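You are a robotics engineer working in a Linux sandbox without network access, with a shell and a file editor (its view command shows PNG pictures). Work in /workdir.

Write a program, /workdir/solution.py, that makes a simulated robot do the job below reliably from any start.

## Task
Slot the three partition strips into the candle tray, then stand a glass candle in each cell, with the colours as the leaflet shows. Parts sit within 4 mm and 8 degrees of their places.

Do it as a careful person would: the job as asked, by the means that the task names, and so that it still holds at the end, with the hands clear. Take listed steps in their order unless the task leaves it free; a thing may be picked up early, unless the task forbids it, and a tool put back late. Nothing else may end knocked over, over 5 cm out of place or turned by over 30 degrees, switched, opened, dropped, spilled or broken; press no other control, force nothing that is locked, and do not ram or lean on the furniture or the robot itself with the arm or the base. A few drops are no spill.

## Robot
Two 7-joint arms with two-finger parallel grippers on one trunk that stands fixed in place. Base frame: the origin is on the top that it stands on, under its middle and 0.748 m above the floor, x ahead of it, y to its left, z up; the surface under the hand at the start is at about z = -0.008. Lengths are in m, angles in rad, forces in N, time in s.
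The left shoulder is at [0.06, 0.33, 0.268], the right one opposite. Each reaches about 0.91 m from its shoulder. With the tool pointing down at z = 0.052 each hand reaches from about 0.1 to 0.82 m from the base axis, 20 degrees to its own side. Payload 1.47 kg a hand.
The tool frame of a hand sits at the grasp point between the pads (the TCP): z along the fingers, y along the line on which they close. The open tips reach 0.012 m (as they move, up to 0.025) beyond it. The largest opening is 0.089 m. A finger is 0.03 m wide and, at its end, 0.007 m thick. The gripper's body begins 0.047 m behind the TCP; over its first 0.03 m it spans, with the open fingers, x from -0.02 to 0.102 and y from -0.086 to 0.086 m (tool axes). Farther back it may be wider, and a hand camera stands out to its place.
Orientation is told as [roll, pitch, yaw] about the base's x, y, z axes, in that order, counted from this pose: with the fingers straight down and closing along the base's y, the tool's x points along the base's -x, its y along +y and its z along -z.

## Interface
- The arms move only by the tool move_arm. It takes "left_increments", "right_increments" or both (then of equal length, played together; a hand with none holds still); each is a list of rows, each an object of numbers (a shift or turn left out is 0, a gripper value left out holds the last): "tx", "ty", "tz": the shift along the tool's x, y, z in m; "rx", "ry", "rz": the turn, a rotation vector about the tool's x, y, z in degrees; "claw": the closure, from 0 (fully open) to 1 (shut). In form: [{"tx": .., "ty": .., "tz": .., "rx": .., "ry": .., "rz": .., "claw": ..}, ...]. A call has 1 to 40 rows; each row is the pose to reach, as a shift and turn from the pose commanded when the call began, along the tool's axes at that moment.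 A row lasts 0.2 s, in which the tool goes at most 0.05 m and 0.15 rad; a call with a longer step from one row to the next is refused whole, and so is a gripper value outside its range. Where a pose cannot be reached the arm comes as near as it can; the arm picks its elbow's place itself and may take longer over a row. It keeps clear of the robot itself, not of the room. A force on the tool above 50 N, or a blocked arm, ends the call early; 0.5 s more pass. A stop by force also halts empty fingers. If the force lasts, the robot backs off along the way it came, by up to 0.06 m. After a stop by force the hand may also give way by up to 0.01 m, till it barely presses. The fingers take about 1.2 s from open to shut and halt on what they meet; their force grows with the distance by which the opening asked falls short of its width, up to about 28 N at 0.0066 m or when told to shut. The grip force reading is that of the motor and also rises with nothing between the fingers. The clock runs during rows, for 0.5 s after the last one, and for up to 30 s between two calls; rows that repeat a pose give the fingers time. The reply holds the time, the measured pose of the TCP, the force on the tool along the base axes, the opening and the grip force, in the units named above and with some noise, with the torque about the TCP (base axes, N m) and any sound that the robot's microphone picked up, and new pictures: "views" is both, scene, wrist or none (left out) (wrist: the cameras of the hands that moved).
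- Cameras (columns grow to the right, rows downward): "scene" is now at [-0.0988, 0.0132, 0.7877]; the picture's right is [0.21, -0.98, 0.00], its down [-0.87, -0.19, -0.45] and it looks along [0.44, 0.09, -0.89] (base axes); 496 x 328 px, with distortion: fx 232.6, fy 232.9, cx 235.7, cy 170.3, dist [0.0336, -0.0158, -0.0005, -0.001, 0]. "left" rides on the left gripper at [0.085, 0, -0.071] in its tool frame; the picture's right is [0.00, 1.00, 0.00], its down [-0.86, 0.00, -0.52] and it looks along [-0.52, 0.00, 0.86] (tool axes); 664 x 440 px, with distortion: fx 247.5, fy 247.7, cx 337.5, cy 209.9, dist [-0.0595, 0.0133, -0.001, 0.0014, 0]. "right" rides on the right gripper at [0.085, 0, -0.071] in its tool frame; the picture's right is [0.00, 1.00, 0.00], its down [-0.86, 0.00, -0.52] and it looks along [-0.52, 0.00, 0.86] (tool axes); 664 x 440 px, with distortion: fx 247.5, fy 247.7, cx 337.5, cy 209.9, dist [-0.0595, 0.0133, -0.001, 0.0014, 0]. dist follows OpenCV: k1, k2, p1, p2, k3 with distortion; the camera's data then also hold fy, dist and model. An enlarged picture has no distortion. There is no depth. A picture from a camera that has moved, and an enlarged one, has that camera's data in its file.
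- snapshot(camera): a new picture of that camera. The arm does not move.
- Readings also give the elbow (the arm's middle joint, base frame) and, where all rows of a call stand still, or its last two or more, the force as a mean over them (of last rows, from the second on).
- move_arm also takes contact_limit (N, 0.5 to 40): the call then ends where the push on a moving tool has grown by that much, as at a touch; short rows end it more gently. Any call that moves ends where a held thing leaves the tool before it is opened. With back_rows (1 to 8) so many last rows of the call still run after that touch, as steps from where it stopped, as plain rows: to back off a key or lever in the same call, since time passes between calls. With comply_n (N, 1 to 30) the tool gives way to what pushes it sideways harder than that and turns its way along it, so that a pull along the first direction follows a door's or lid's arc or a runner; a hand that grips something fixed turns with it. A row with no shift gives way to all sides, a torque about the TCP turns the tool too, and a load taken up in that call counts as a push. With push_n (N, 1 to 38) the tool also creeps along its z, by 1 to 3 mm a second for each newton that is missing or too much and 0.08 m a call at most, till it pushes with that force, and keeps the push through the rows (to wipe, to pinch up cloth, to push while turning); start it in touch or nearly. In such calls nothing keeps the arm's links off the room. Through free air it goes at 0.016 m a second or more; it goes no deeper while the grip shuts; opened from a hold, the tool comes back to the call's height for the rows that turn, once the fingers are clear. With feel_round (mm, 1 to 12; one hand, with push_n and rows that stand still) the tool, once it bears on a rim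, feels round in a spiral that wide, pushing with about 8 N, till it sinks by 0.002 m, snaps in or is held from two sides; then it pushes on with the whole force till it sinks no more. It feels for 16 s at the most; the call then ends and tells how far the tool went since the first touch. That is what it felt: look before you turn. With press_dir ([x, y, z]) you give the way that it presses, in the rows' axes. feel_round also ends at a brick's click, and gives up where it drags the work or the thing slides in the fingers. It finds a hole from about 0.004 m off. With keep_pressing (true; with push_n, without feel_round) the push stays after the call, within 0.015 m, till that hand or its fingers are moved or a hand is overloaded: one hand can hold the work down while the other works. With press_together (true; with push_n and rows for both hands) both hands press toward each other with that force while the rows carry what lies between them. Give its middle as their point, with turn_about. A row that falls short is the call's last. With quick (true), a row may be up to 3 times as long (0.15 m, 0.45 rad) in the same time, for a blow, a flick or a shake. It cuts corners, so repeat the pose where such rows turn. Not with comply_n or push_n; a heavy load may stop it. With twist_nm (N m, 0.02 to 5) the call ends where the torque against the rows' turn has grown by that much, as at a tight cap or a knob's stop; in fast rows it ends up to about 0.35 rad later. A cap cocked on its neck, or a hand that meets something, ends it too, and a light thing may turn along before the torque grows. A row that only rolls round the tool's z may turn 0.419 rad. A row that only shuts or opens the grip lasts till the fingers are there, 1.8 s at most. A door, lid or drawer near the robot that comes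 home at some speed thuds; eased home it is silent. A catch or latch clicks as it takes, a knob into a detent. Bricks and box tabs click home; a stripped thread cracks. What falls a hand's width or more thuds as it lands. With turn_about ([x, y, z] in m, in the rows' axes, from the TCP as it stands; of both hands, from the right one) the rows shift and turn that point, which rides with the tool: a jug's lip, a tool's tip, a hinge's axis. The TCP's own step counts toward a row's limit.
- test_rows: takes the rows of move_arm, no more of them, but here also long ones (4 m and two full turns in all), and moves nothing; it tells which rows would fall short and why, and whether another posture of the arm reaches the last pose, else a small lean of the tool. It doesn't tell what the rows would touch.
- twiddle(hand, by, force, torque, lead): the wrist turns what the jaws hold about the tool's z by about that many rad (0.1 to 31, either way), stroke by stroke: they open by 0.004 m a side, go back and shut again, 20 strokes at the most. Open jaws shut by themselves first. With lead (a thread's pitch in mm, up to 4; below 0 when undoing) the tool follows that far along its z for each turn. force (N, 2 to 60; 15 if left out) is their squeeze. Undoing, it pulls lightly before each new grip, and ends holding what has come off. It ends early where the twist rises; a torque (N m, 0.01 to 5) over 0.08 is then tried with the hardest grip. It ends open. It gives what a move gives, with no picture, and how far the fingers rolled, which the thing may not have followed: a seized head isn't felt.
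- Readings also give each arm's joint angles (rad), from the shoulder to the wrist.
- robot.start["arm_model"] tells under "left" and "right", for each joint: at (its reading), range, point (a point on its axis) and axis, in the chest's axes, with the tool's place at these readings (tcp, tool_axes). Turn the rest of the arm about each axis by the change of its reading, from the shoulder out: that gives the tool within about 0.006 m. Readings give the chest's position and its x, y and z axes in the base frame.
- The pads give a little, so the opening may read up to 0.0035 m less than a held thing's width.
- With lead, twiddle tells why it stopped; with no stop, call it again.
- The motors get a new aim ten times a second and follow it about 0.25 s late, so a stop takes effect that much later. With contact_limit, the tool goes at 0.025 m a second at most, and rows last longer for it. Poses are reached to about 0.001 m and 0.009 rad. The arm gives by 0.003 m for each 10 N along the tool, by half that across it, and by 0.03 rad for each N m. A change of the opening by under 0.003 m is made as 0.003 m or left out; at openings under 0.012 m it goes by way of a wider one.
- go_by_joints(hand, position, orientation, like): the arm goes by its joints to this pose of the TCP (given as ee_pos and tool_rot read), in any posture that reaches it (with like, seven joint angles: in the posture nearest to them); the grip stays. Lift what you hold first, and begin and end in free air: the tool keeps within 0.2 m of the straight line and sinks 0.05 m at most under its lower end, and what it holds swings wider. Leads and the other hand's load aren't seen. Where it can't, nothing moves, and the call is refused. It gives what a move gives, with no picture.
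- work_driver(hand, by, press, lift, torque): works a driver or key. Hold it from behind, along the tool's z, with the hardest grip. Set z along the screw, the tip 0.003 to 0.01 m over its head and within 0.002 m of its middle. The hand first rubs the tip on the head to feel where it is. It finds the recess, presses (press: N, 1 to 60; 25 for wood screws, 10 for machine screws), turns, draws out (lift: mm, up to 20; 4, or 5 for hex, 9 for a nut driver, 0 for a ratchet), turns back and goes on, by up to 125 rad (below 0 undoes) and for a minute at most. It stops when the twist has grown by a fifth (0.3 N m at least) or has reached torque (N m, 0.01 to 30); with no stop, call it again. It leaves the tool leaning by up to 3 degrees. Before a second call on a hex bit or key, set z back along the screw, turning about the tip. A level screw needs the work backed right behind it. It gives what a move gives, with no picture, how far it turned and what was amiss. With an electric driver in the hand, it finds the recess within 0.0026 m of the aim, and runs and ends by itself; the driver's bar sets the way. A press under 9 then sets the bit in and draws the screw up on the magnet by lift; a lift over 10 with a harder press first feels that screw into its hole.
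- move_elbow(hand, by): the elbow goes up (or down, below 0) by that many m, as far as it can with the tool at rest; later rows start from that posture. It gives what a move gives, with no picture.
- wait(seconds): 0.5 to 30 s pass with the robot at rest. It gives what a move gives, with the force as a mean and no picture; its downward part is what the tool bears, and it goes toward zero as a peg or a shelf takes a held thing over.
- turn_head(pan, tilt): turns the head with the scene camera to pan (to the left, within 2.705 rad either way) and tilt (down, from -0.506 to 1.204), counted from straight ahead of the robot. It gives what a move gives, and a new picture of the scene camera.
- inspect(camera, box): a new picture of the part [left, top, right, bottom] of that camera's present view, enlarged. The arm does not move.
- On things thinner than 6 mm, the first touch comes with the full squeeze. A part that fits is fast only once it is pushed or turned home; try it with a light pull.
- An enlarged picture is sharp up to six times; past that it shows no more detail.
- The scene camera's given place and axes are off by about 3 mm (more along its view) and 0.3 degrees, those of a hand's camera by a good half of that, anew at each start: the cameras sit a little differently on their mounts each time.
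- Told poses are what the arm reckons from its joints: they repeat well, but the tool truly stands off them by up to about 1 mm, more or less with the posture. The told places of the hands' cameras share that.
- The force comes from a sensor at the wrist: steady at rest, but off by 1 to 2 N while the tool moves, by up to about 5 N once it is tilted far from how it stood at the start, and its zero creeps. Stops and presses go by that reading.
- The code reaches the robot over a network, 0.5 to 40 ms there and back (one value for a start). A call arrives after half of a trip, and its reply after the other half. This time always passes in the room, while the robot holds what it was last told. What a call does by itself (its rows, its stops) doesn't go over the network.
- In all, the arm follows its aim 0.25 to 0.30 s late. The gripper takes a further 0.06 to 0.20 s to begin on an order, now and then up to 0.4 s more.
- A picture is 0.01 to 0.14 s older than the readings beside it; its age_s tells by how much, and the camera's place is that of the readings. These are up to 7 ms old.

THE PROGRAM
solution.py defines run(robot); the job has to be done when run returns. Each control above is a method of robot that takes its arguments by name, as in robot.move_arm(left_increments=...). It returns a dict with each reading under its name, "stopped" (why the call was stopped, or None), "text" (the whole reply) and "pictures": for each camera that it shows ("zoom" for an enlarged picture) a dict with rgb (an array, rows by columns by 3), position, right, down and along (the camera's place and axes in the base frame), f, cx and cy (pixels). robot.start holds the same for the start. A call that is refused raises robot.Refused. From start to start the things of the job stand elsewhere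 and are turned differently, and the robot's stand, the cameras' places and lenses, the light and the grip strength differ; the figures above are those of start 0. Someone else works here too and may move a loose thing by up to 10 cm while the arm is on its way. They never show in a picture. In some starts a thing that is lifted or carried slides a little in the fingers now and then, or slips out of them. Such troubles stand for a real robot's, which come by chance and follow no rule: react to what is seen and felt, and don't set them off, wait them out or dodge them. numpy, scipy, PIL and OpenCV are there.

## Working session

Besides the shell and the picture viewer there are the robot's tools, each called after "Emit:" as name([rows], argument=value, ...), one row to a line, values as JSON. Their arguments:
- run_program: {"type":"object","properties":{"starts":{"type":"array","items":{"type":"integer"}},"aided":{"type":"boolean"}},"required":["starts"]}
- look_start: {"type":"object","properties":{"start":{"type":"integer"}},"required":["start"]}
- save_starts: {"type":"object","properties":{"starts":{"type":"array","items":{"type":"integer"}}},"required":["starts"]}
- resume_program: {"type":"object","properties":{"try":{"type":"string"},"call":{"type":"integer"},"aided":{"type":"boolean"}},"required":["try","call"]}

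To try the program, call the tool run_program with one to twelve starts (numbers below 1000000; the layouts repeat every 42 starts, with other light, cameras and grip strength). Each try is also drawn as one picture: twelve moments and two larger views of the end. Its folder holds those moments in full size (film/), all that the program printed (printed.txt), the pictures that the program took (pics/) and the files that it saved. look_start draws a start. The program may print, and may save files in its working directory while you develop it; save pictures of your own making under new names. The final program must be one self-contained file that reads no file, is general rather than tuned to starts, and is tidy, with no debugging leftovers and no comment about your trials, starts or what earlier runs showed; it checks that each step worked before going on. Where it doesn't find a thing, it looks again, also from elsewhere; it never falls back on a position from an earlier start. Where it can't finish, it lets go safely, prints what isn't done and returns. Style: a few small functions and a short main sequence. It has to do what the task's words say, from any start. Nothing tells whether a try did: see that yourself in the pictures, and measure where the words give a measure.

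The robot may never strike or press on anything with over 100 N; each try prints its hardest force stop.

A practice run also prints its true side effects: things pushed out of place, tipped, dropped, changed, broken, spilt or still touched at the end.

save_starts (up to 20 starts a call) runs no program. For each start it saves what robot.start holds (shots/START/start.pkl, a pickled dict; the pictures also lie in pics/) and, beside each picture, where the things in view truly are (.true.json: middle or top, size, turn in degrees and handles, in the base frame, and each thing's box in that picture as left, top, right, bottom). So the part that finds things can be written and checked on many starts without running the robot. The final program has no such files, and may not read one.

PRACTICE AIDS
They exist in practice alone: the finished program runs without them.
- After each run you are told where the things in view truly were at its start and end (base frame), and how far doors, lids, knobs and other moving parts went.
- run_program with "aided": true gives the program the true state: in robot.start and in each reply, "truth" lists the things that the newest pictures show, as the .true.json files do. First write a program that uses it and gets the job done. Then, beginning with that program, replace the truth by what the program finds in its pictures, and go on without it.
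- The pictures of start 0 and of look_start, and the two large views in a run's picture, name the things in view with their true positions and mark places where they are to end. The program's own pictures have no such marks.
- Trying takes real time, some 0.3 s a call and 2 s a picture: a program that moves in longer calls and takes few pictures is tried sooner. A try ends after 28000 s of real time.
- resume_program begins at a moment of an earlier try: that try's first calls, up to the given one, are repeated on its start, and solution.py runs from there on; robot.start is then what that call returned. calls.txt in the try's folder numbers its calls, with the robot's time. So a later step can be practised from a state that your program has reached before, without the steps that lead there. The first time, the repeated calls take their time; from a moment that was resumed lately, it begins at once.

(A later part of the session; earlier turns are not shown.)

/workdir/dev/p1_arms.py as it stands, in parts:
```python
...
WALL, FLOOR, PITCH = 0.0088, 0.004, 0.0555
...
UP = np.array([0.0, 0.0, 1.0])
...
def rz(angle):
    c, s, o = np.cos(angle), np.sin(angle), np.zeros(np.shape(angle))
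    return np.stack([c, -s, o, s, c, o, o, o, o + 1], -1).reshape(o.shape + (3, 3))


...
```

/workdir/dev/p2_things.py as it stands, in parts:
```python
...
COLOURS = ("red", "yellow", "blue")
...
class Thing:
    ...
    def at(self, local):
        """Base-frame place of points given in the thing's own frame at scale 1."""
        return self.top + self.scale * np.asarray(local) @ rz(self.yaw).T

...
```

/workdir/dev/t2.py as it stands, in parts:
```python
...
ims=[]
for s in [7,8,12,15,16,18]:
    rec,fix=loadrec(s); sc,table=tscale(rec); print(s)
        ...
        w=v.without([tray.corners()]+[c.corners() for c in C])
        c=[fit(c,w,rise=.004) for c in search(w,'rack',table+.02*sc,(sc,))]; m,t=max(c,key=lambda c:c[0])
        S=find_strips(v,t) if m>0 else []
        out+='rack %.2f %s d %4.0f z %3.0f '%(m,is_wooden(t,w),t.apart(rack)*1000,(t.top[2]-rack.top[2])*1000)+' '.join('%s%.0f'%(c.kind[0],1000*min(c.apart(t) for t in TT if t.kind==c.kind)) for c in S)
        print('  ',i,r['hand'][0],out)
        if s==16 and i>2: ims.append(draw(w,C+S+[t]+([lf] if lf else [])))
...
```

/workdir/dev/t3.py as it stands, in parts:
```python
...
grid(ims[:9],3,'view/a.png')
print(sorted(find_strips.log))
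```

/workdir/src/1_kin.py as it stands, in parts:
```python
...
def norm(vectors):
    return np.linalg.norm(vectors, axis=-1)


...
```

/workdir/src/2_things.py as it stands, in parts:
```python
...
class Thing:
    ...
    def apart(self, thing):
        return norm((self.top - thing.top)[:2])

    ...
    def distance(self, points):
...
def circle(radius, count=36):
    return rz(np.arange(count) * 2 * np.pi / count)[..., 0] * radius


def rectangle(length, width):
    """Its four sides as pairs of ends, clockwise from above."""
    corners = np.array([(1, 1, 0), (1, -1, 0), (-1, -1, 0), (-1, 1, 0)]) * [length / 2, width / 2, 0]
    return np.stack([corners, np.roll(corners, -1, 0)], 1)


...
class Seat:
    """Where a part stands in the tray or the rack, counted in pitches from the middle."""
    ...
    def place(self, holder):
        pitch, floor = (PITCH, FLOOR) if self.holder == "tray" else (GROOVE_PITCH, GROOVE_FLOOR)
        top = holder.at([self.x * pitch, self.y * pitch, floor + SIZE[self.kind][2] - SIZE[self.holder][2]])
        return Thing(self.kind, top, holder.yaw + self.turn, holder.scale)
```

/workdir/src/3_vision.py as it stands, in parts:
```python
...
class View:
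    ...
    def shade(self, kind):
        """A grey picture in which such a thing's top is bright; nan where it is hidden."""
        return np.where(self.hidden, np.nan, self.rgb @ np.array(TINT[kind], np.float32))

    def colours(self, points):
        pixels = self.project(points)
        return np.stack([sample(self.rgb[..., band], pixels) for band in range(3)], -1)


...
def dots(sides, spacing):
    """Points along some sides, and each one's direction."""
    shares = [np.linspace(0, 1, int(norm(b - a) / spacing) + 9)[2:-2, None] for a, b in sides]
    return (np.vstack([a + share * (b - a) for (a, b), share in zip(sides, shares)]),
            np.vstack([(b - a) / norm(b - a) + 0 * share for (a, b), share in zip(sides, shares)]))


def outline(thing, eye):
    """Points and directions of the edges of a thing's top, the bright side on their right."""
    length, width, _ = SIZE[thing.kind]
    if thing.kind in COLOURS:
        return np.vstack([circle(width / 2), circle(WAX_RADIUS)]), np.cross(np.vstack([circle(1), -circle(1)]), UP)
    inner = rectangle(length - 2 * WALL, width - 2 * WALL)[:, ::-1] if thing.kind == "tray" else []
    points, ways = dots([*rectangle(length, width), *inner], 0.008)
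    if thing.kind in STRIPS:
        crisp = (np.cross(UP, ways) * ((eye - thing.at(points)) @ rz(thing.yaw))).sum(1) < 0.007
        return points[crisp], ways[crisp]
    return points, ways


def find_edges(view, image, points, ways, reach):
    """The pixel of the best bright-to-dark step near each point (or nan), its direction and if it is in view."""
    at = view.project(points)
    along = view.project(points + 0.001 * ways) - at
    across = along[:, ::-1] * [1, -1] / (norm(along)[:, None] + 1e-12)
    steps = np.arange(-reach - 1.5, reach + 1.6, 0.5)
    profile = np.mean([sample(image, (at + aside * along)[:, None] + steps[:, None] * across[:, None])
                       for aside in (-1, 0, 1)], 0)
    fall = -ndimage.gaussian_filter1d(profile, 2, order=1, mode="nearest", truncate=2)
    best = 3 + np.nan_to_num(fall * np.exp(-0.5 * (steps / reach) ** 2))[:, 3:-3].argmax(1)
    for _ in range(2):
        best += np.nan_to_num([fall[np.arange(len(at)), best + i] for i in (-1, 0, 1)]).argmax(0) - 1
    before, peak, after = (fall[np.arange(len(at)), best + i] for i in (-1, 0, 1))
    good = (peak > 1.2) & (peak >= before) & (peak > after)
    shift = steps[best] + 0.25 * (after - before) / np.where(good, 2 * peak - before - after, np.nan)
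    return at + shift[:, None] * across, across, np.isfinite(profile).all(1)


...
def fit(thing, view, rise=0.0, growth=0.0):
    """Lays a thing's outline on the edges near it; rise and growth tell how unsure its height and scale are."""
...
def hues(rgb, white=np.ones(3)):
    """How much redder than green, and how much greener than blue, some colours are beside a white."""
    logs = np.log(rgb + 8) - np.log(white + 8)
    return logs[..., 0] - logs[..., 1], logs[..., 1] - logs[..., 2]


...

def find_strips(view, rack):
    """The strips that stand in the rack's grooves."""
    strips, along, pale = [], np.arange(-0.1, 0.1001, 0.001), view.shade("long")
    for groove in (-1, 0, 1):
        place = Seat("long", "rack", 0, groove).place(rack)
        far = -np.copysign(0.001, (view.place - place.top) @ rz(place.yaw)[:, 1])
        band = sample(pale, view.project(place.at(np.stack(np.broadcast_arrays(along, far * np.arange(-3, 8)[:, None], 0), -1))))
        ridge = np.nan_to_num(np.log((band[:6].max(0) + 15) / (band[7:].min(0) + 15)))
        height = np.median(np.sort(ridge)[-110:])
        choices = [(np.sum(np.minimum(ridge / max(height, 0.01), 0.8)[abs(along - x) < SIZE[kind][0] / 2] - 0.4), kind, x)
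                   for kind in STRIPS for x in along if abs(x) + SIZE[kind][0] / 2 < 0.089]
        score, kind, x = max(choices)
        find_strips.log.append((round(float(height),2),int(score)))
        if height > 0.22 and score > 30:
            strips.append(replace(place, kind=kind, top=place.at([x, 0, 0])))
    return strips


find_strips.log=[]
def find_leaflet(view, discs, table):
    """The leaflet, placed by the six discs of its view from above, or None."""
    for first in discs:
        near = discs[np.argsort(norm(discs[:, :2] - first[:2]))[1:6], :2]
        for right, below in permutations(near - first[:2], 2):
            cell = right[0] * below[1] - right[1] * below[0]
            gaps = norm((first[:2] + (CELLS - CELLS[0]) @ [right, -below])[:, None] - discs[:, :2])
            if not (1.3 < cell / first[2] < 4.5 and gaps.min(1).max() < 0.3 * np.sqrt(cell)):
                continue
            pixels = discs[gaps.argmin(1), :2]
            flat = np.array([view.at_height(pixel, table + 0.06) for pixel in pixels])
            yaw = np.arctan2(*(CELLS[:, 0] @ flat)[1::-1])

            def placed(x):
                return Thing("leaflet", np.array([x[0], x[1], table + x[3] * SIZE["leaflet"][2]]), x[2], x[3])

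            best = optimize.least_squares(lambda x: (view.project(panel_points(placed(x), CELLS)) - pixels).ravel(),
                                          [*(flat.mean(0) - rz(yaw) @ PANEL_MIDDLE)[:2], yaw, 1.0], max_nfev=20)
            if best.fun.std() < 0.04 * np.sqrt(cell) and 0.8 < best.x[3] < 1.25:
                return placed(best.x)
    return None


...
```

View /workdir/view/a.png

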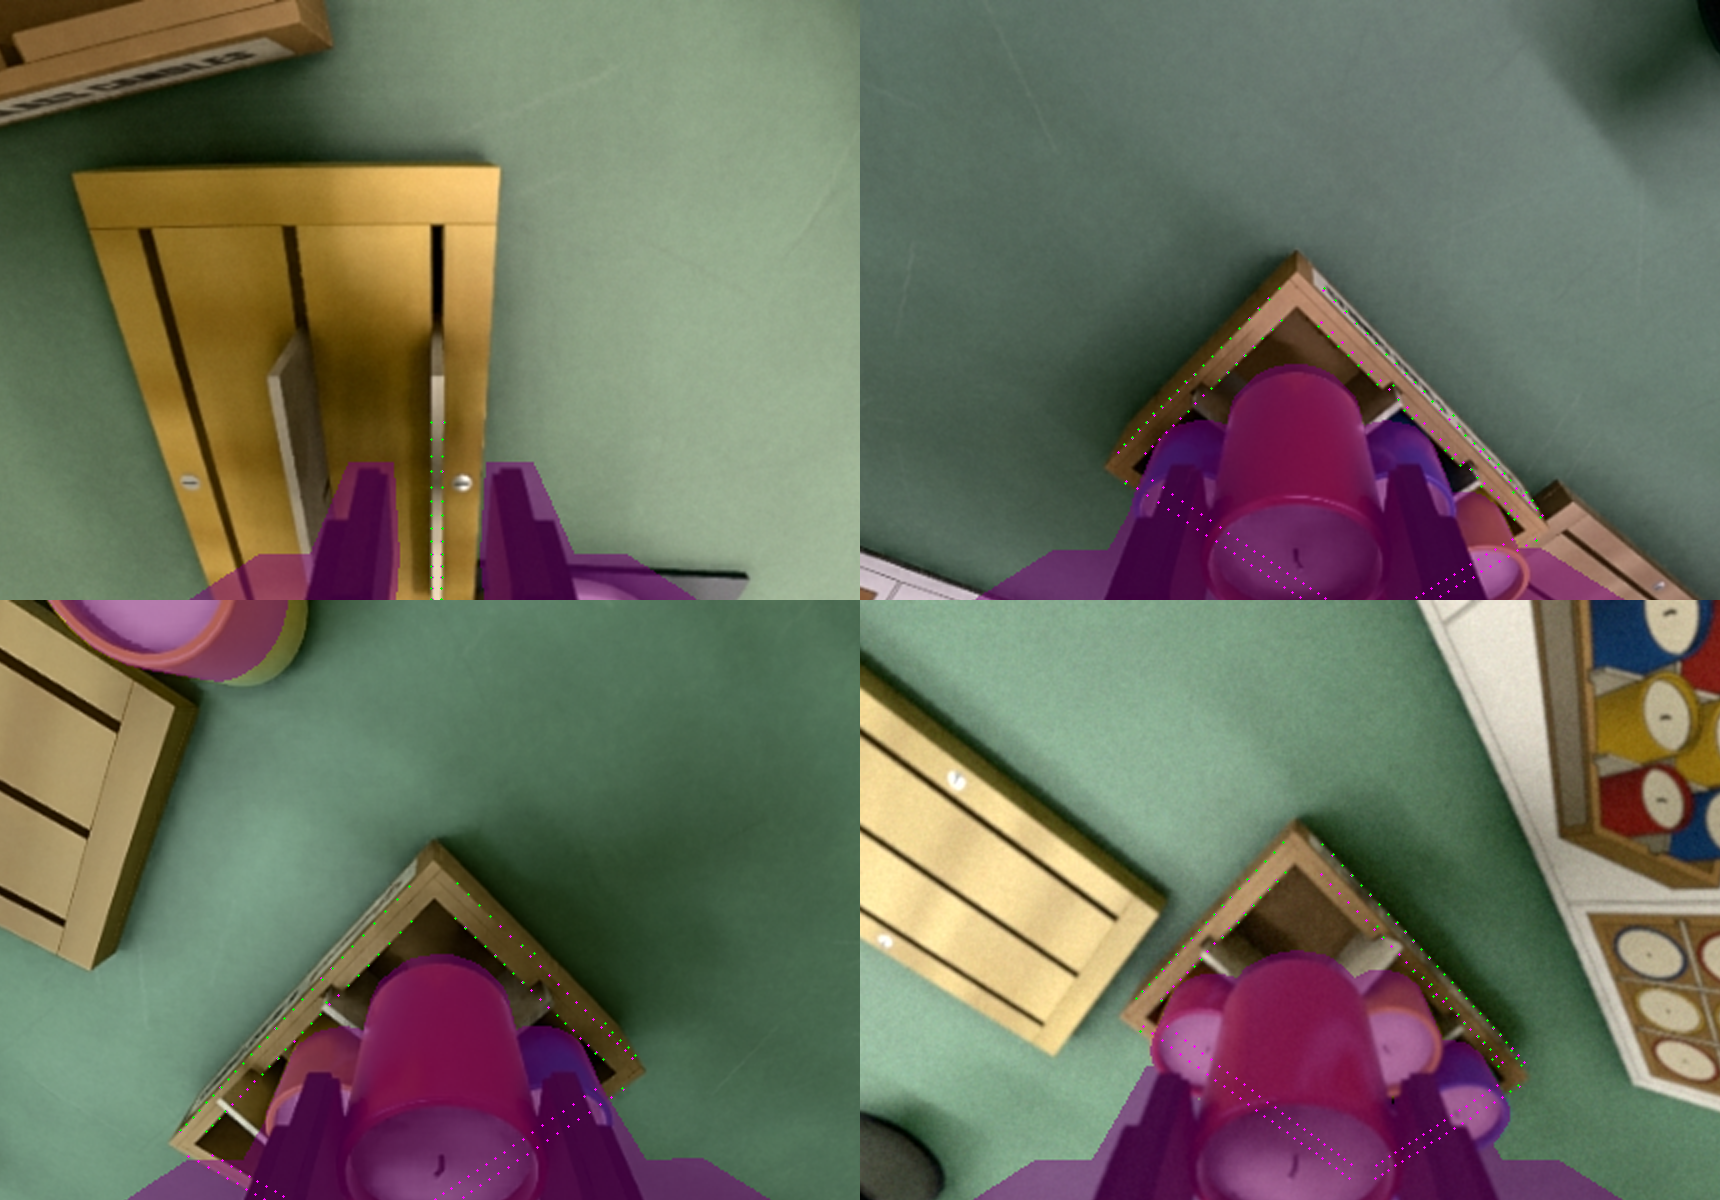

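```bash
cd /workdir && python3 - <<'E'
s=open('src/3_vision.py').read()
a=s.index('def outline('); b=s.index('def find_edges(')
s=s[:a]+'''def outline(thing, eye):
    """Points and directions of a thing's top edges and of the foot of sides that face the eye, bright on the right."""
    length, width, height = SIZE[thing.kind]
    if thing.kind in COLOURS:
        return np.vstack([circle(width / 2), circle(WAX_RADIUS)]), np.cross(np.vstack([circle(1), -circle(1)]), UP)
    if thing.kind in STRIPS:
        height -= SIZE["rack"][2] - GROOVE_FLOOR
    eye, outer = (eye - thing.top) @ rz(thing.yaw) / thing.scale, rectangle(length, width)
    feet = [(a - UP * height, b - UP * height) for a, b in outer if np.cross(UP, b - a) @ (eye - a) > 0.008 * norm(b - a)]
    inner = rectangle(length - 2 * WALL, width - 2 * WALL)[:, ::-1] if thing.kind == "tray" else []
    return dots([*outer, *feet, *inner, *inner], 0.008)


'''+s[b:]
s=s.replace('view.shade("long")','np.where(view.hidden, np.nan, view.rgb.min(2))').replace("band[7:].min(0)","band[7:].mean(0)")
s=s.replace("find_strips.log.append((round(float(height),2),int(score)))\n        ","").replace("find_strips.log=[]\n","")
s=s.replace('''        if height > 0.22 and score > 30:
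            strips.append(replace(place, kind=kind, top=place.at([x, 0, 0])))''','''        if height > 0.2 and score > 25 and (seen := fit(replace(place, kind=kind, top=place.at([x, 0, 0])), view)):
            strips.append(seen.thing)''')
open('src/3_vision.py','w').write(s)
s=open('dev/t3.py').read().replace('print(sorted(find_strips.log))\n','')
open('dev/t3.py','w').write(s)
E
python3 dev/t3.py | tail -50
```

```text
1 8 placelow 0.02 True [-0.49 -0.21  1.47] [-0.17 -0.2  -0.14]
3 1 pickhover rack 0.29 True ['short', 'short', 'long']
12 1 pickhover rack 0.29 True ['short']
12 1 picklow 0.31 True [-2.44 -0.65 -0.18] [-2.1   0.52  0.  ]
12 6 pickhover no candle
15 1 picklow 0.38 True [ 0.63 -0.44  0.11] [-9.83  0.07  2.54]
16 3 picklow 0.29 True [-0.54  0.52  0.34] [-1.01  0.19  0.27]
16 5 picklow 0.36 True [-0.27  0.55  0.42] [-1.18 -0.06  0.8 ]
16 8 placelow 0.05 False [-0.05 -0.74 -0.04] [-0.3  -0.13 -0.9 ]
('pickhover', 'strip') [ 0.37 -0.    0.18  0.    0.    0.    0.38] [2.15 0.61 0.74 0.   0.   0.   0.05]
('picklow', 'strip') [-0.2   0.1   0.29 -0.58  0.11  0.11  0.35] [0.71 0.61 0.5  2.   0.21 0.51 0.06]
('placehover', 'strip') [-0.03 -0.21  0.61  0.    0.    0.    0.32] [0.35 0.62 0.61 0.   0.   0.   0.02]
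('placelow', 'strip') [-0.02 -0.15  0.45  0.01  0.07 -0.15  0.28] [0.36 0.55 0.57 0.26 0.23 0.19 0.03]
('after', 'strip') [-0.04 -0.17  0.64  0.    0.    0.    0.33] [0.43 0.38 0.5  0.   0.   0.   0.02]
('pickhover', 'candle') [ 0.3  -0.16  0.68  0.    0.    0.    0.37] [0.56 0.49 0.53 0.   0.   0.   0.03]
('picklow', 'candle') [-0.08 -0.11  0.76 -0.37  0.06  0.07  0.33] [0.5  0.43 0.48 0.31 0.2  0.4  0.05]
('placehover', 'candle') [-0.05 -0.18  0.84  0.    0.    0.    0.17] [0.52 0.55 0.54 0.   0.   0.   0.06]
('placelow', 'candle') [-0.06 -0.2   0.63 -0.   -0.03 -0.2   0.14] [0.49 0.51 0.54 0.18 0.18 0.21 0.06]
('after', 'candle') [ 0.02 -0.22  0.84  0.    0.    0.    0.18] [0.53 0.49 0.57 0.   0.   0.   0.07]
```

```bash
cd /workdir && python3 - <<'E'
s=open('src/3_vision.py').read()
a=s.index('def find_strips('); b=s.index('def find_leaflet(')
s=s[:a]+'''def find_strips(view, rack):
    """The strips that stand in the rack's grooves."""
    strips = []
    for groove in (-1, 0, 1):
        seats = [Seat("long", "rack", 0, groove)] + [Seat("short", "rack", x, groove) for x in np.linspace(-0.7, 0.7, 13)]
        best = max((fit(seat.place(rack), view) for seat in seats), key=lambda seen: seen.score)
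        if best and best.score > 0.15 and is_pale(best.thing, view):
            strips.append(best.thing)
    return strips


def is_pale(strip, view):
    warm, sunny = hues(view.colours(strip.at(np.outer(np.linspace(-0.05, 0.05, 21), [1, 0, 0]))))
    return np.mean((abs(warm) < 0.2) & (abs(sunny) < 0.4)) > 0.6


'''+s[b:]
s=s.replace('''    inner = rectangle(length - 2 * WALL, width - 2 * WALL)[:, ::-1] if thing.kind == "tray" else []
    return dots([*outer, *feet, *inner, *inner], 0.008)''','''    telling = {"tray": rectangle(length - 2 * WALL, width - 2 * WALL)[:, ::-1], "rack": []}.get(thing.kind, outer[::2])
    return dots([*outer, *feet, *telling, *telling], 0.008)''')
open('src/3_vision.py','w').write(s)
s=open('dev/t2.py').read()
s=s.replace("m,t=max(c,key=lambda c:c[0])","B=max(c,key=lambda c:c.score); m,t=B.score,B.thing").replace("if m>0 else","if B else").replace("[7,8,12,15,16,18]","[0,1,3,7,8,12,15,16,18]")
s=s.replace("        print('  ',i,r['hand'][0],out)","""        e=v.place-t.top; ob=norm(e[:2])/e[2]
        bad=[c.kind for c in C if min(c.apart(t) for t in TT if t.kind=='red')>.012 and LF.distance(c.top)>.04]
        if S or bad or (B and t.apart(rack)<.02): print('  ',i,r['hand'][0],len(C),bad or '',out[out.index('rack'):],'ob %.1f'%ob)""")
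open('dev/t2.py','w').write(s)
E
python3 dev/t3.py | grep -v "^('\(place\|after\)"; python3 dev/t2.py | sed 's/   */ /g'
```

```text
1 8 placelow 0.02 True [-0.49 -0.21  1.47] [-0.17 -0.2  -0.14]
3 2 pickhover rack 0.35 True ['long', 'short']
12 1 pickhover rack 0.29 True ['short']
12 6 pickhover no candle
16 3 picklow 0.29 True [-0.54  0.52  0.34] [-1.01  0.19  0.27]
16 5 picklow 0.36 True [-0.27  0.55  0.42] [-1.18 -0.06  0.8 ]
16 8 placelow 0.05 False [-0.05 -0.74 -0.04] [-0.3  -0.13 -0.9 ]
('pickhover', 'strip') [-0.01 -0.01  0.29  0.    0.    0.    0.39] [0.46 0.61 0.5  0.   0.   0.   0.02]
('picklow', 'strip') [-0.07  0.11  0.29 -0.06  0.11  0.    0.34] [0.47 0.6  0.5  0.33 0.21 0.01 0.09]
('pickhover', 'candle') [ 0.3  -0.16  0.68  0.    0.    0.    0.37] [0.56 0.49 0.53 0.   0.   0.   0.03]
('picklow', 'candle') [-0.08 -0.11  0.76 -0.37  0.06  0.07  0.33] [0.5  0.43 0.48 0.31 0.2  0.4  0.05]
0
 0 l 4 rack 0.22 True d 1 z -0 ob 0.6
 3 l 1 rack 0.40 True d 2 z 1 s4 ob 1.1
 7 r 4 rack 0.26 True d 5 z 0 ob 2.3
 8 r 3 rack 0.35 True d 3 z -1 s3 s1 ob 1.2
1
 0 l 2 rack 0.20 True d 1 z 1 l1 s1 s2 ob 1.1
 3 l 2 rack 0.39 True d 1 z -1 l3 s1 s1 ob 0.9
 4 l 6 rack 0.40 True d 0 z -1 s1 s1 ob 0.3
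 7 r 3 rack 0.07 False d 6 z 2 ob 2.5
 8 r 3 rack 0.29 True d 1 z -1 s43 ob 1.4
3
 2 s 3 rack 0.24 False d 5 z 2 s39 s26 ob 0.5
 3 l 0 rack 0.20 True d 19 z 0 s4 s6 ob 1.3
 4 l 4 rack 0.30 True d 1 z -0 s1 ob 0.8
 7 r 3 rack 0.27 False d 3 z -0 l3 ob 2.0
 8 r 5 rack 0.32 True d 1 z -0 s1 ob 0.9
7
 5 l 5 rack 0.27 False d 3 z -2 s4 l2 ob 1.9
 6 r 3 rack 0.18 True d 1 z -1 s0 l0 ob 0.5
8
 2 s 2 rack 0.15 False d 7 z 1 ob 0.4
 3 l 0 rack 0.44 True d 2 z -1 l4 s4 ob 1.9
 5 l 6 rack 0.40 True d 0 z -0 l1 s1 s0 ob 0.3
 6 r 4 rack 0.27 True d 1 z 1 l3 s1 ob 2.1
 7 r 3 rack 0.27 True d 2 z -1 l2 ob 1.4
 8 r 1 rack 0.37 True d 0 z -1 s1 s0 ob 0.4
12
 1 r 2 ['red'] rack -0.07 False d 522 z 2 ob 0.6
 2 s 4 rack 0.17 True d 8 z 1 ob 0.5
 3 l 0 rack 0.31 True d 2 z -0 s2 ob 1.4
 4 l 4 rack 0.16 True d 2 z 0 l3 s3 ob 0.9
 7 r 5 rack 0.22 True d 2 z 0 ob 2.0
 8 r 3 rack 0.31 True d 3 z 2 s2 s2 ob 0.9
15
 0 l 3 rack 0.16 True d 1 z -0 l1 ob 0.4
 1 r 2 ['red', 'yellow'] rack -0.17 False d 518 z 9 ob 0.3
 3 l 1 rack 0.40 True d 1 z 1 s2 s4 ob 0.8
 4 l 5 rack 0.04 True d 0 z 0 l1 s1 s0 ob 0.4
 8 r 5 rack 0.38 True d 1 z -0 s1 ob 1.4
16
 0 l 3 rack 0.22 True d 1 z -0 ob 0.3
 1 r 5 ['red'] rack -0.22 False d 515 z 6 ob 0.9
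 2 s 4 rack 0.14 False d 10 z -1 ob 0.6
 3 l 1 rack 0.40 True d 2 z 0 ob 1.3
 4 l 4 rack 0.33 True d 1 z 1 s1 s2 ob 0.7
 7 r 6 rack 0.27 True d 5 z 0 s52 ob 2.1
 8 r 3 rack 0.28 True d 1 z -1 s1 s1 ob 1.0
18
 2 s 3 rack 0.22 False d 5 z -1 ob 0.5
 3 l 0 rack 0.32 True d 2 z 1 l3 s4 ob 1.8
 4 l 1 rack 0.26 True d 1 z 2 ob 1.2
 5 l 5 rack 0.31 True d 1 z -1 s1 s2 ob 0.1
 7 r 5 rack 0.23 True d 1 z 1 s1 ob 1.6
 8 r 0 rack 0.23 True d 1 z 1 l0 ob 0.5/workdir/src/3_vision.py:161: RuntimeWarning: invalid value encountered in log
  flat = np.log(sample(view.shade(kind), view.project(ground)) + 20)
```

```bash
cd /workdir && ls -la . src dev && cat src/1_kin.py src/2_things.py
```

```text
.:
total 60
drwxr-xr-x  9 agent agent  4096 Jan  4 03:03 .
drwxr-xr-x 22 root  root   4096 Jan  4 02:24 ..
drwxr-xr-x  2 agent agent  4096 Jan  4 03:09 dev
drwxr-xr-x  2 agent agent  4096 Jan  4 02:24 pics
drwxr-xr-x 21 agent agent  4096 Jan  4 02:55 runs
drwxr-xr-x 32 agent agent  4096 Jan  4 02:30 shots
-rw-r--r--  1 agent agent 19676 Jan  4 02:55 solution.py
drwxr-xr-x  2 agent agent  4096 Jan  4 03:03 src
drwxr-xr-x  3 agent agent  4096 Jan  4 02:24 start0
drwxr-xr-x  2 agent agent  4096 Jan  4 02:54 view

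dev:
total 152
drwxr-xr-x 2 agent agent 4096 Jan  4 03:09 .
drwxr-xr-x 9 agent agent 4096 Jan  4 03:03 ..
-rw-r--r-- 1 agent agent 6358 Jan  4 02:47 aided.py
-rw-r--r-- 1 agent agent 3008 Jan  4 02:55 aidedcal.py
-rw-r--r-- 1 agent agent 4660 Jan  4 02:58 cal.pkl
-rw-r--r-- 1 agent agent 1328 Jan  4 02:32 common.py
-rw-r--r-- 1 agent agent  456 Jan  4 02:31 grid.py
-rw-r--r-- 1 agent agent 1830 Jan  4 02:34 kin.py
-rw-r--r-- 1 agent agent  901 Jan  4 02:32 leaf.py
-rw-r--r-- 1 agent agent 1971 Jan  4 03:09 lib.py
-rw-r--r-- 1 agent agent 1045 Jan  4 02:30 mont.py
-rw-r--r-- 1 agent agent 2314 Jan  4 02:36 ov.py
-rw-r--r-- 1 agent agent 9569 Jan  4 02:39 p1_arms.py
-rw-r--r-- 1 agent agent 2462 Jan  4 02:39 p2_things.py
-rw-r--r-- 1 agent agent 4637 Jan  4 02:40 p3_plan.py
-rw-r--r-- 1 agent agent  994 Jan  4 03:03 t1.py
-rw-r--r-- 1 agent agent 1756 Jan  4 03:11 t2.py
-rw-r--r-- 1 agent agent 2289 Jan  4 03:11 t3.py
-rw-r--r-- 1 agent agent  862 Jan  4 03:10 t4.py
-rw-r--r-- 1 agent agent 2235 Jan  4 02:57 t_cal.py
-rw-r--r-- 1 agent agent 1913 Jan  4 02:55 t_col.py
-rw-r--r-- 1 agent agent 2980 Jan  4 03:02 t_disc.py
-rw-r--r-- 1 agent agent  490 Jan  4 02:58 t_f2.py
-rw-r--r-- 1 agent agent  554 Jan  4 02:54 t_fing.py
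-rw-r--r-- 1 agent agent 3429 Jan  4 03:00 t_fing2.py
-rw-r--r-- 1 agent agent  629 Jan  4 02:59 t_loc.py
-rw-r--r-- 1 agent agent  522 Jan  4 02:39 t_plan.py
-rw-r--r-- 1 agent agent 1261 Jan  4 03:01 t_rack.py
-rw-r--r-- 1 agent agent  507 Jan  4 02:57 t_show.py
-rw-r--r-- 1 agent agent 2178 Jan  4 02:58 v0.py
-rw-r--r-- 1 agent agent 1258 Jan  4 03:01 v1.py
-rw-r--r-- 1 agent agent 1369 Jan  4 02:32 xlib.py
-rw-r--r-- 1 agent agent  494 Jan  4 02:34 zero.py

src:
total 48
drwxr-xr-x 2 agent agent  4096 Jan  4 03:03 .
drwxr-xr-x 9 agent agent  4096 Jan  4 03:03 ..
-rw-r--r-- 1 agent agent  7517 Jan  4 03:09 1_kin.py
-rw-r--r-- 1 agent agent  2740 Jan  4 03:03 2_things.py
-rw-r--r-- 1 agent agent 14597 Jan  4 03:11 3_vision.py
-rw-r--r-- 1 agent agent  4637 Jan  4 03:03 5_plan.py
-rw-r--r-- 1 agent agent  2984 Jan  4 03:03 6_motion.py
"""Packs the candle tray: the long strip, the two short ones, then six candles."""
from copy import copy
from dataclasses import dataclass, replace
from itertools import permutations, product

import cv2
import numpy as np
from scipy import ndimage, optimize
from scipy.spatial.transform import Rotation

# Shapes at scale 1, in m. The true scale is measured.
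COLOURS, STRIPS = ("red", "yellow", "blue"), ("long", "short")
SIZE = {"tray": (0.1807, 0.1254, 0.0383), "rack": (0.203, 0.113, 0.020), "leaflet": (0.42, 0.193, 0.265),
        "long": (0.171, 0.003, 0.0462), "short": (0.1157, 0.003, 0.0462),
        **{colour: (0.0482, 0.0482, 0.0683) for colour in COLOURS}}
WALL, FLOOR, PITCH = 0.0089, 0.004, 0.0555
GROOVE_PITCH, GROOVE_FLOOR, GROOVE_SIZE = 0.0403, 0.006, (0.174, 0.0036)
WAX_RADIUS, WAX_DEPTH = 0.0213, 0.005
PANEL_MIDDLE, PANEL_PITCH, LEAFLET_LEAN = (0.1257, -0.0646, -0.204), 0.04185, np.radians(60)
CELLS = np.array([(0, 0.5), (-1, 0.5), (1, 0.5), (0, -0.5), (-1, -0.5), (1, -0.5)])

# Mixes of red, green and blue in which each thing's top stands out.
TINT = {"tray": (2, -1, 0), "rack": (2, -1, -0.5), "long": (0, 0, 1), "short": (0, 0, 1),
        "red": (1.5, -1.3, 0), "yellow": (1, 0.2, -1), "blue": (-1.3, 0, 1.5)}

# The robot's build.
SIDE = {"left": 1.0, "right": -1.0}
UPPER_ARM = np.array([0.0525, 0, 0.293])
FOREARM = np.array([-0.0775, 0, 0.3425])
WRIST = np.array([-0.076, 0, 0.2468])
JOINT_MIN = np.array([-3.054, -2.024, -3.054, -0.052, -3.054, -1.658, -3.054])
JOINT_MAX = np.array([3.054, 2.059, 3.054, 3.159, 3.054, 3.106, 3.054])
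PARKED = np.array([2.0, 0.0, -2.6, 1.8, 0.0, 1.34, 0.0])
FINGER_EDGES = 0.001 * np.array([
    [(-14.3, 44.5, -23), (-14.3, 44.5, 7)], [(-11, 44.5, 10.5), (11, 44.5, 10.6)],
    [(15, 47, 10.6), (15, 50.5, 10.6)], [(15, 52.2, 9), (15, 52.25, -4)],
    [(7.8, 58.5, -4), (7.8, 58.6, -24)], [(6.2, 68, -35.53), (6.2, 76, -43.68)]])
DOWN = np.diag([-1.0, 1.0, -1.0])
UP = np.array([0.0, 0.0, 1.0])
OPEN = 0.089


class Setback(Exception):
    """A step did not work; the program looks again and retries."""


# ---------------------------------------------------------------- kinematics

def rz(angle):
    c, s, o = np.cos(angle), np.sin(angle), np.zeros(np.shape(angle))
    return np.stack([c, -s, o, s, c, o, o, o, o + 1], -1).reshape(o.shape + (3, 3))


def ry(angle):
    c, s, o = np.cos(angle), np.sin(angle), np.zeros(np.shape(angle))
    return np.stack([c, o, s, o, o + 1, o, -s, o, c], -1).reshape(o.shape + (3, 3))


def wrap(angle, period=2 * np.pi):
    return (angle + period / 2) % period - period / 2


def norm(vectors):
    return np.linalg.norm(vectors, axis=-1)


def level(heading):
    """Axes of a tool that points down, its camera's side toward the heading."""
    return rz(heading + np.pi) @ DOWN


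def other(hand):
    return "left" if hand == "right" else "right"


def shoulder(hand):
    return np.array([0.06, 0.33 * SIDE[hand], 0.268])


def link_frames(hand, q):
    """Origin and axes of links 2 to 6 and of the tool, for one or many postures."""
    turn = -SIDE[hand]
    r2 = rz(turn * q[..., 0]) @ ry(q[..., 1])
    r3 = r2 @ rz(turn * q[..., 2])
    r4 = r3 @ ry(q[..., 3])
    r5 = r4 @ rz(turn * q[..., 4])
    r6 = r5 @ ry(q[..., 5])
    elbow = shoulder(hand) + r3 @ UPPER_ARM
    wrist = elbow + r4 @ FOREARM
    tool = wrist + r6 @ WRIST, r6 @ rz(turn * q[..., 6] + np.pi)
    base = np.broadcast_to(shoulder(hand), elbow.shape)
    return [(base, r2), (base, r3), (elbow, r4), (wrist, r5), (wrist, r6), tool]


def postures(hand, tcp, axes):
    """Elbow-up joint angles that reach a tool pose, sampled over the last joint."""
    turn, q7 = -SIDE[hand], np.linspace(-2.9, 2.9, 59)
    r6 = axes @ rz(-turn * q7 - np.pi)
    back = (shoulder(hand) - tcp) @ r6 + WRIST
    a, b = norm(UPPER_ARM), norm(FOREARM)
    bend = np.arctan2(UPPER_ARM[0], UPPER_ARM[2]) - np.arctan2(FOREARM[0], FOREARM[2])
    found = []
    with np.errstate(invalid="ignore"):
        q4 = np.arccos((norm(back) ** 2 - a * a - b * b) / (2 * a * b)) + bend
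        back4 = -FOREARM - ry(-q4) @ UPPER_ARM
        for elbow, lean in product((1, -1), (1, -1)):
            q6 = elbow * np.arccos(back4[:, 2] / norm(back[:, ::2])) - np.arctan2(back[:, 0], back[:, 2])
            back5 = np.einsum("nij,nj->ni", ry(q6), back)
            q5 = np.arctan2(0, back4[:, 0]) - np.arctan2(back5[:, 1], back5[:, 0])
            r3 = r6 @ ry(-q6) @ rz(-q5) @ ry(-q4)
            q1 = np.arctan2(lean * r3[:, 1, 2], lean * r3[:, 0, 2])
            q3 = np.arctan2(lean * r3[:, 2, 1], -lean * r3[:, 2, 0])
            q2 = lean * np.arccos(r3[:, 2, 2])
            found.append(np.c_[turn * q1, q2, turn * q3, q4, wrap(turn * q5), wrap(q6), q7])
    q = np.vstack(found)
    q = q[((q > JOINT_MIN + 0.04) & (q < JOINT_MAX - 0.04)).all(1)]
    return q[(abs(q[:, 1]) < 1.5) & (abs(q[:, 2]) < 1.6) & (abs(q[:, 4]) < 1.8) & (q[:, 3] > 0.7)]


def beads(*corners):
    """Spheres (x, y, z, radius) strung along a polyline."""
    corners = np.array(corners, float)
    return np.vstack([np.linspace(a, b, int(norm((b - a)[:3]) / a[3]) + 1, endpoint=False)
                      for a, b in zip(corners, corners[1:])] + [corners[-1:]])


LINK_SHAPES = [
    beads((0, 0.075, 0, 0.05), (0, 0.075, 0.13, 0.05)),
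    beads((0, 0, 0.17, 0.05), (0.0525, 0, 0.293, 0.052)),
    beads((0, -0.07, 0, 0.05), (-0.0775, -0.06, 0.1, 0.046), (-0.0775, 0, 0.12, 0.046), (-0.0775, 0, 0.24, 0.042)),
    beads((0, -0.06, -0.07, 0.03), (0, -0.05, 0, 0.04)),
    beads((0, 0, 0, 0.04), (-0.076, 0, -0.01, 0.04), (-0.076, 0, 0.1, 0.04)),
]


def hand_shape(opening):
    """Spheres round the gripper, its camera and its knuckles, in the tool's axes."""
    half = np.vstack([beads((0, 0.02, -0.12, 0.038), (0, 0.02, -0.085, 0.038)),
                      beads((0.05, 0.008, -0.085, 0.024), (0.083, 0.008, -0.083, 0.024)),
                      beads((0, 0.048 + opening / 4, -0.06, 0.017), (0, opening / 2 + 0.006, -0.026, 0.015))])
    return np.vstack([half, half * [1, -1, 1, 1]])


def arm_spheres(hand, q, tool_shape):
    """Centres (posture, sphere, xyz) and radii of the spheres that cover an arm."""
    shapes = [s * [1, -SIDE[hand], 1, 1] for s in LINK_SHAPES] + [tool_shape]
    centres = [origin[:, None] + s[:, :3] @ axes.transpose(0, 2, 1)
               for s, (origin, axes) in zip(shapes, link_frames(hand, q))]
    return np.concatenate(centres, 1), np.concatenate(shapes)[:, 3]


def rod_distance(points, a, b):
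    a, way = np.array(a), np.subtract(b, a)
    return norm(points - a - np.clip((points - a) @ way / (way @ way), 0, 1)[..., None] * way)


def box_distance(points, top, yaw, size):
    beyond = abs((points - top + UP * size[2] / 2) @ rz(yaw)) - np.array(size) / 2
    return norm(np.maximum(beyond, 0)) + np.minimum(beyond.max(-1), 0)


def body_gap(hand, centres, radii):
    """Least gap of each posture to the head's mast, the parked arm and its own column."""
    own, far = shoulder(hand), shoulder(other(hand))
    gap = np.min([rod_distance(centres, (0, 0, 0), (0, 0, 0.035)) - 0.05,
                  box_distance(centres, np.array([-0.02, 0, 0.1]), 0.0, (0.17, 0.055, 0.06)),
                  rod_distance(centres, (0, 0, 0.09), (-0.165, 0, 0.79)) - 0.024,
                  rod_distance(centres, far * [1, 1, 0], far + 0.32 * UP) - 0.055], 0) - radii
    skip = len(LINK_SHAPES[0])
    column = rod_distance(centres[:, skip:], own * [1, 1, 0], own) - 0.05 - radii[skip:]
    return np.minimum(gap.min(1), column.min(1))


# -------------------------------------------------------------------- things

@dataclass(eq=False)
class Thing:
    """Something that stands upright, placed by the middle of its top. A candle's kind is its colour."""
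    kind: str
    top: np.ndarray
    yaw: float = 0.0
    scale: float = 1.0

    @property
    def size(self):
        return np.array(SIZE[self.kind]) * self.scale

    @property
    def width(self):
        return self.size[1]

    def at(self, local):
        """Base-frame place of points given in the thing's own frame at scale 1."""
        return self.top + self.scale * np.asarray(local) @ rz(self.yaw).T

    def apart(self, thing):
        return norm((self.top - thing.top)[:2])

    def corners(self, share=1.0):
        """Points that span the thing, or a share of it from the top down."""
        length, width, height = SIZE[self.kind]
        ring = circle(width / 2) if self.kind in COLOURS else rectangle(length, width)[:, 0]
        return self.at(np.vstack([ring, ring - UP * height * share]))

    def distance(self, points):
        if self.kind in COLOURS:
            away = points - self.top
            beyond = np.stack([norm(away[..., :2]) - self.width / 2, away[..., 2]], -1)
            return norm(np.maximum(beyond, 0)) + np.minimum(beyond.max(-1), 0)
        gap = box_distance(points, self.top, self.yaw, self.size)
        if self.kind == "leaflet":
            facing = rz(self.yaw) @ [0, -np.sin(LEAFLET_LEAN), np.cos(LEAFLET_LEAN)]
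            gap = np.maximum(gap, (points - self.at(PANEL_MIDDLE)) @ facing)
        return gap


def circle(radius, count=36):
    return rz(np.arange(count) * 2 * np.pi / count)[..., 0] * radius


def rectangle(length, width):
    """Its four sides as pairs of ends, clockwise from above."""
    corners = np.array([(1, 1, 0), (1, -1, 0), (-1, -1, 0), (-1, 1, 0)]) * [length / 2, width / 2, 0]
    return np.stack([corners, np.roll(corners, -1, 0)], 1)


def panel_points(leaflet, cells):
    """Points of the leaflet's view from above, given in cell pitches from its middle."""
    spans = PANEL_PITCH * np.array([(1, 0, 0), (0, np.cos(LEAFLET_LEAN), np.sin(LEAFLET_LEAN))])
    return leaflet.at(PANEL_MIDDLE + cells @ spans)


@dataclass(frozen=True)
class Seat:
    """Where a part stands in the tray or the rack, counted in pitches from the middle."""
    kind: str
    holder: str
    x: float
    y: float
    turn: float = 0.0

    def place(self, holder):
        pitch, floor = (PITCH, FLOOR) if self.holder == "tray" else (GROOVE_PITCH, GROOVE_FLOOR)
        top = holder.at([self.x * pitch, self.y * pitch, floor + SIZE[self.kind][2] - SIZE[self.holder][2]])
        return Thing(self.kind, top, holder.yaw + self.turn, holder.scale)
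```

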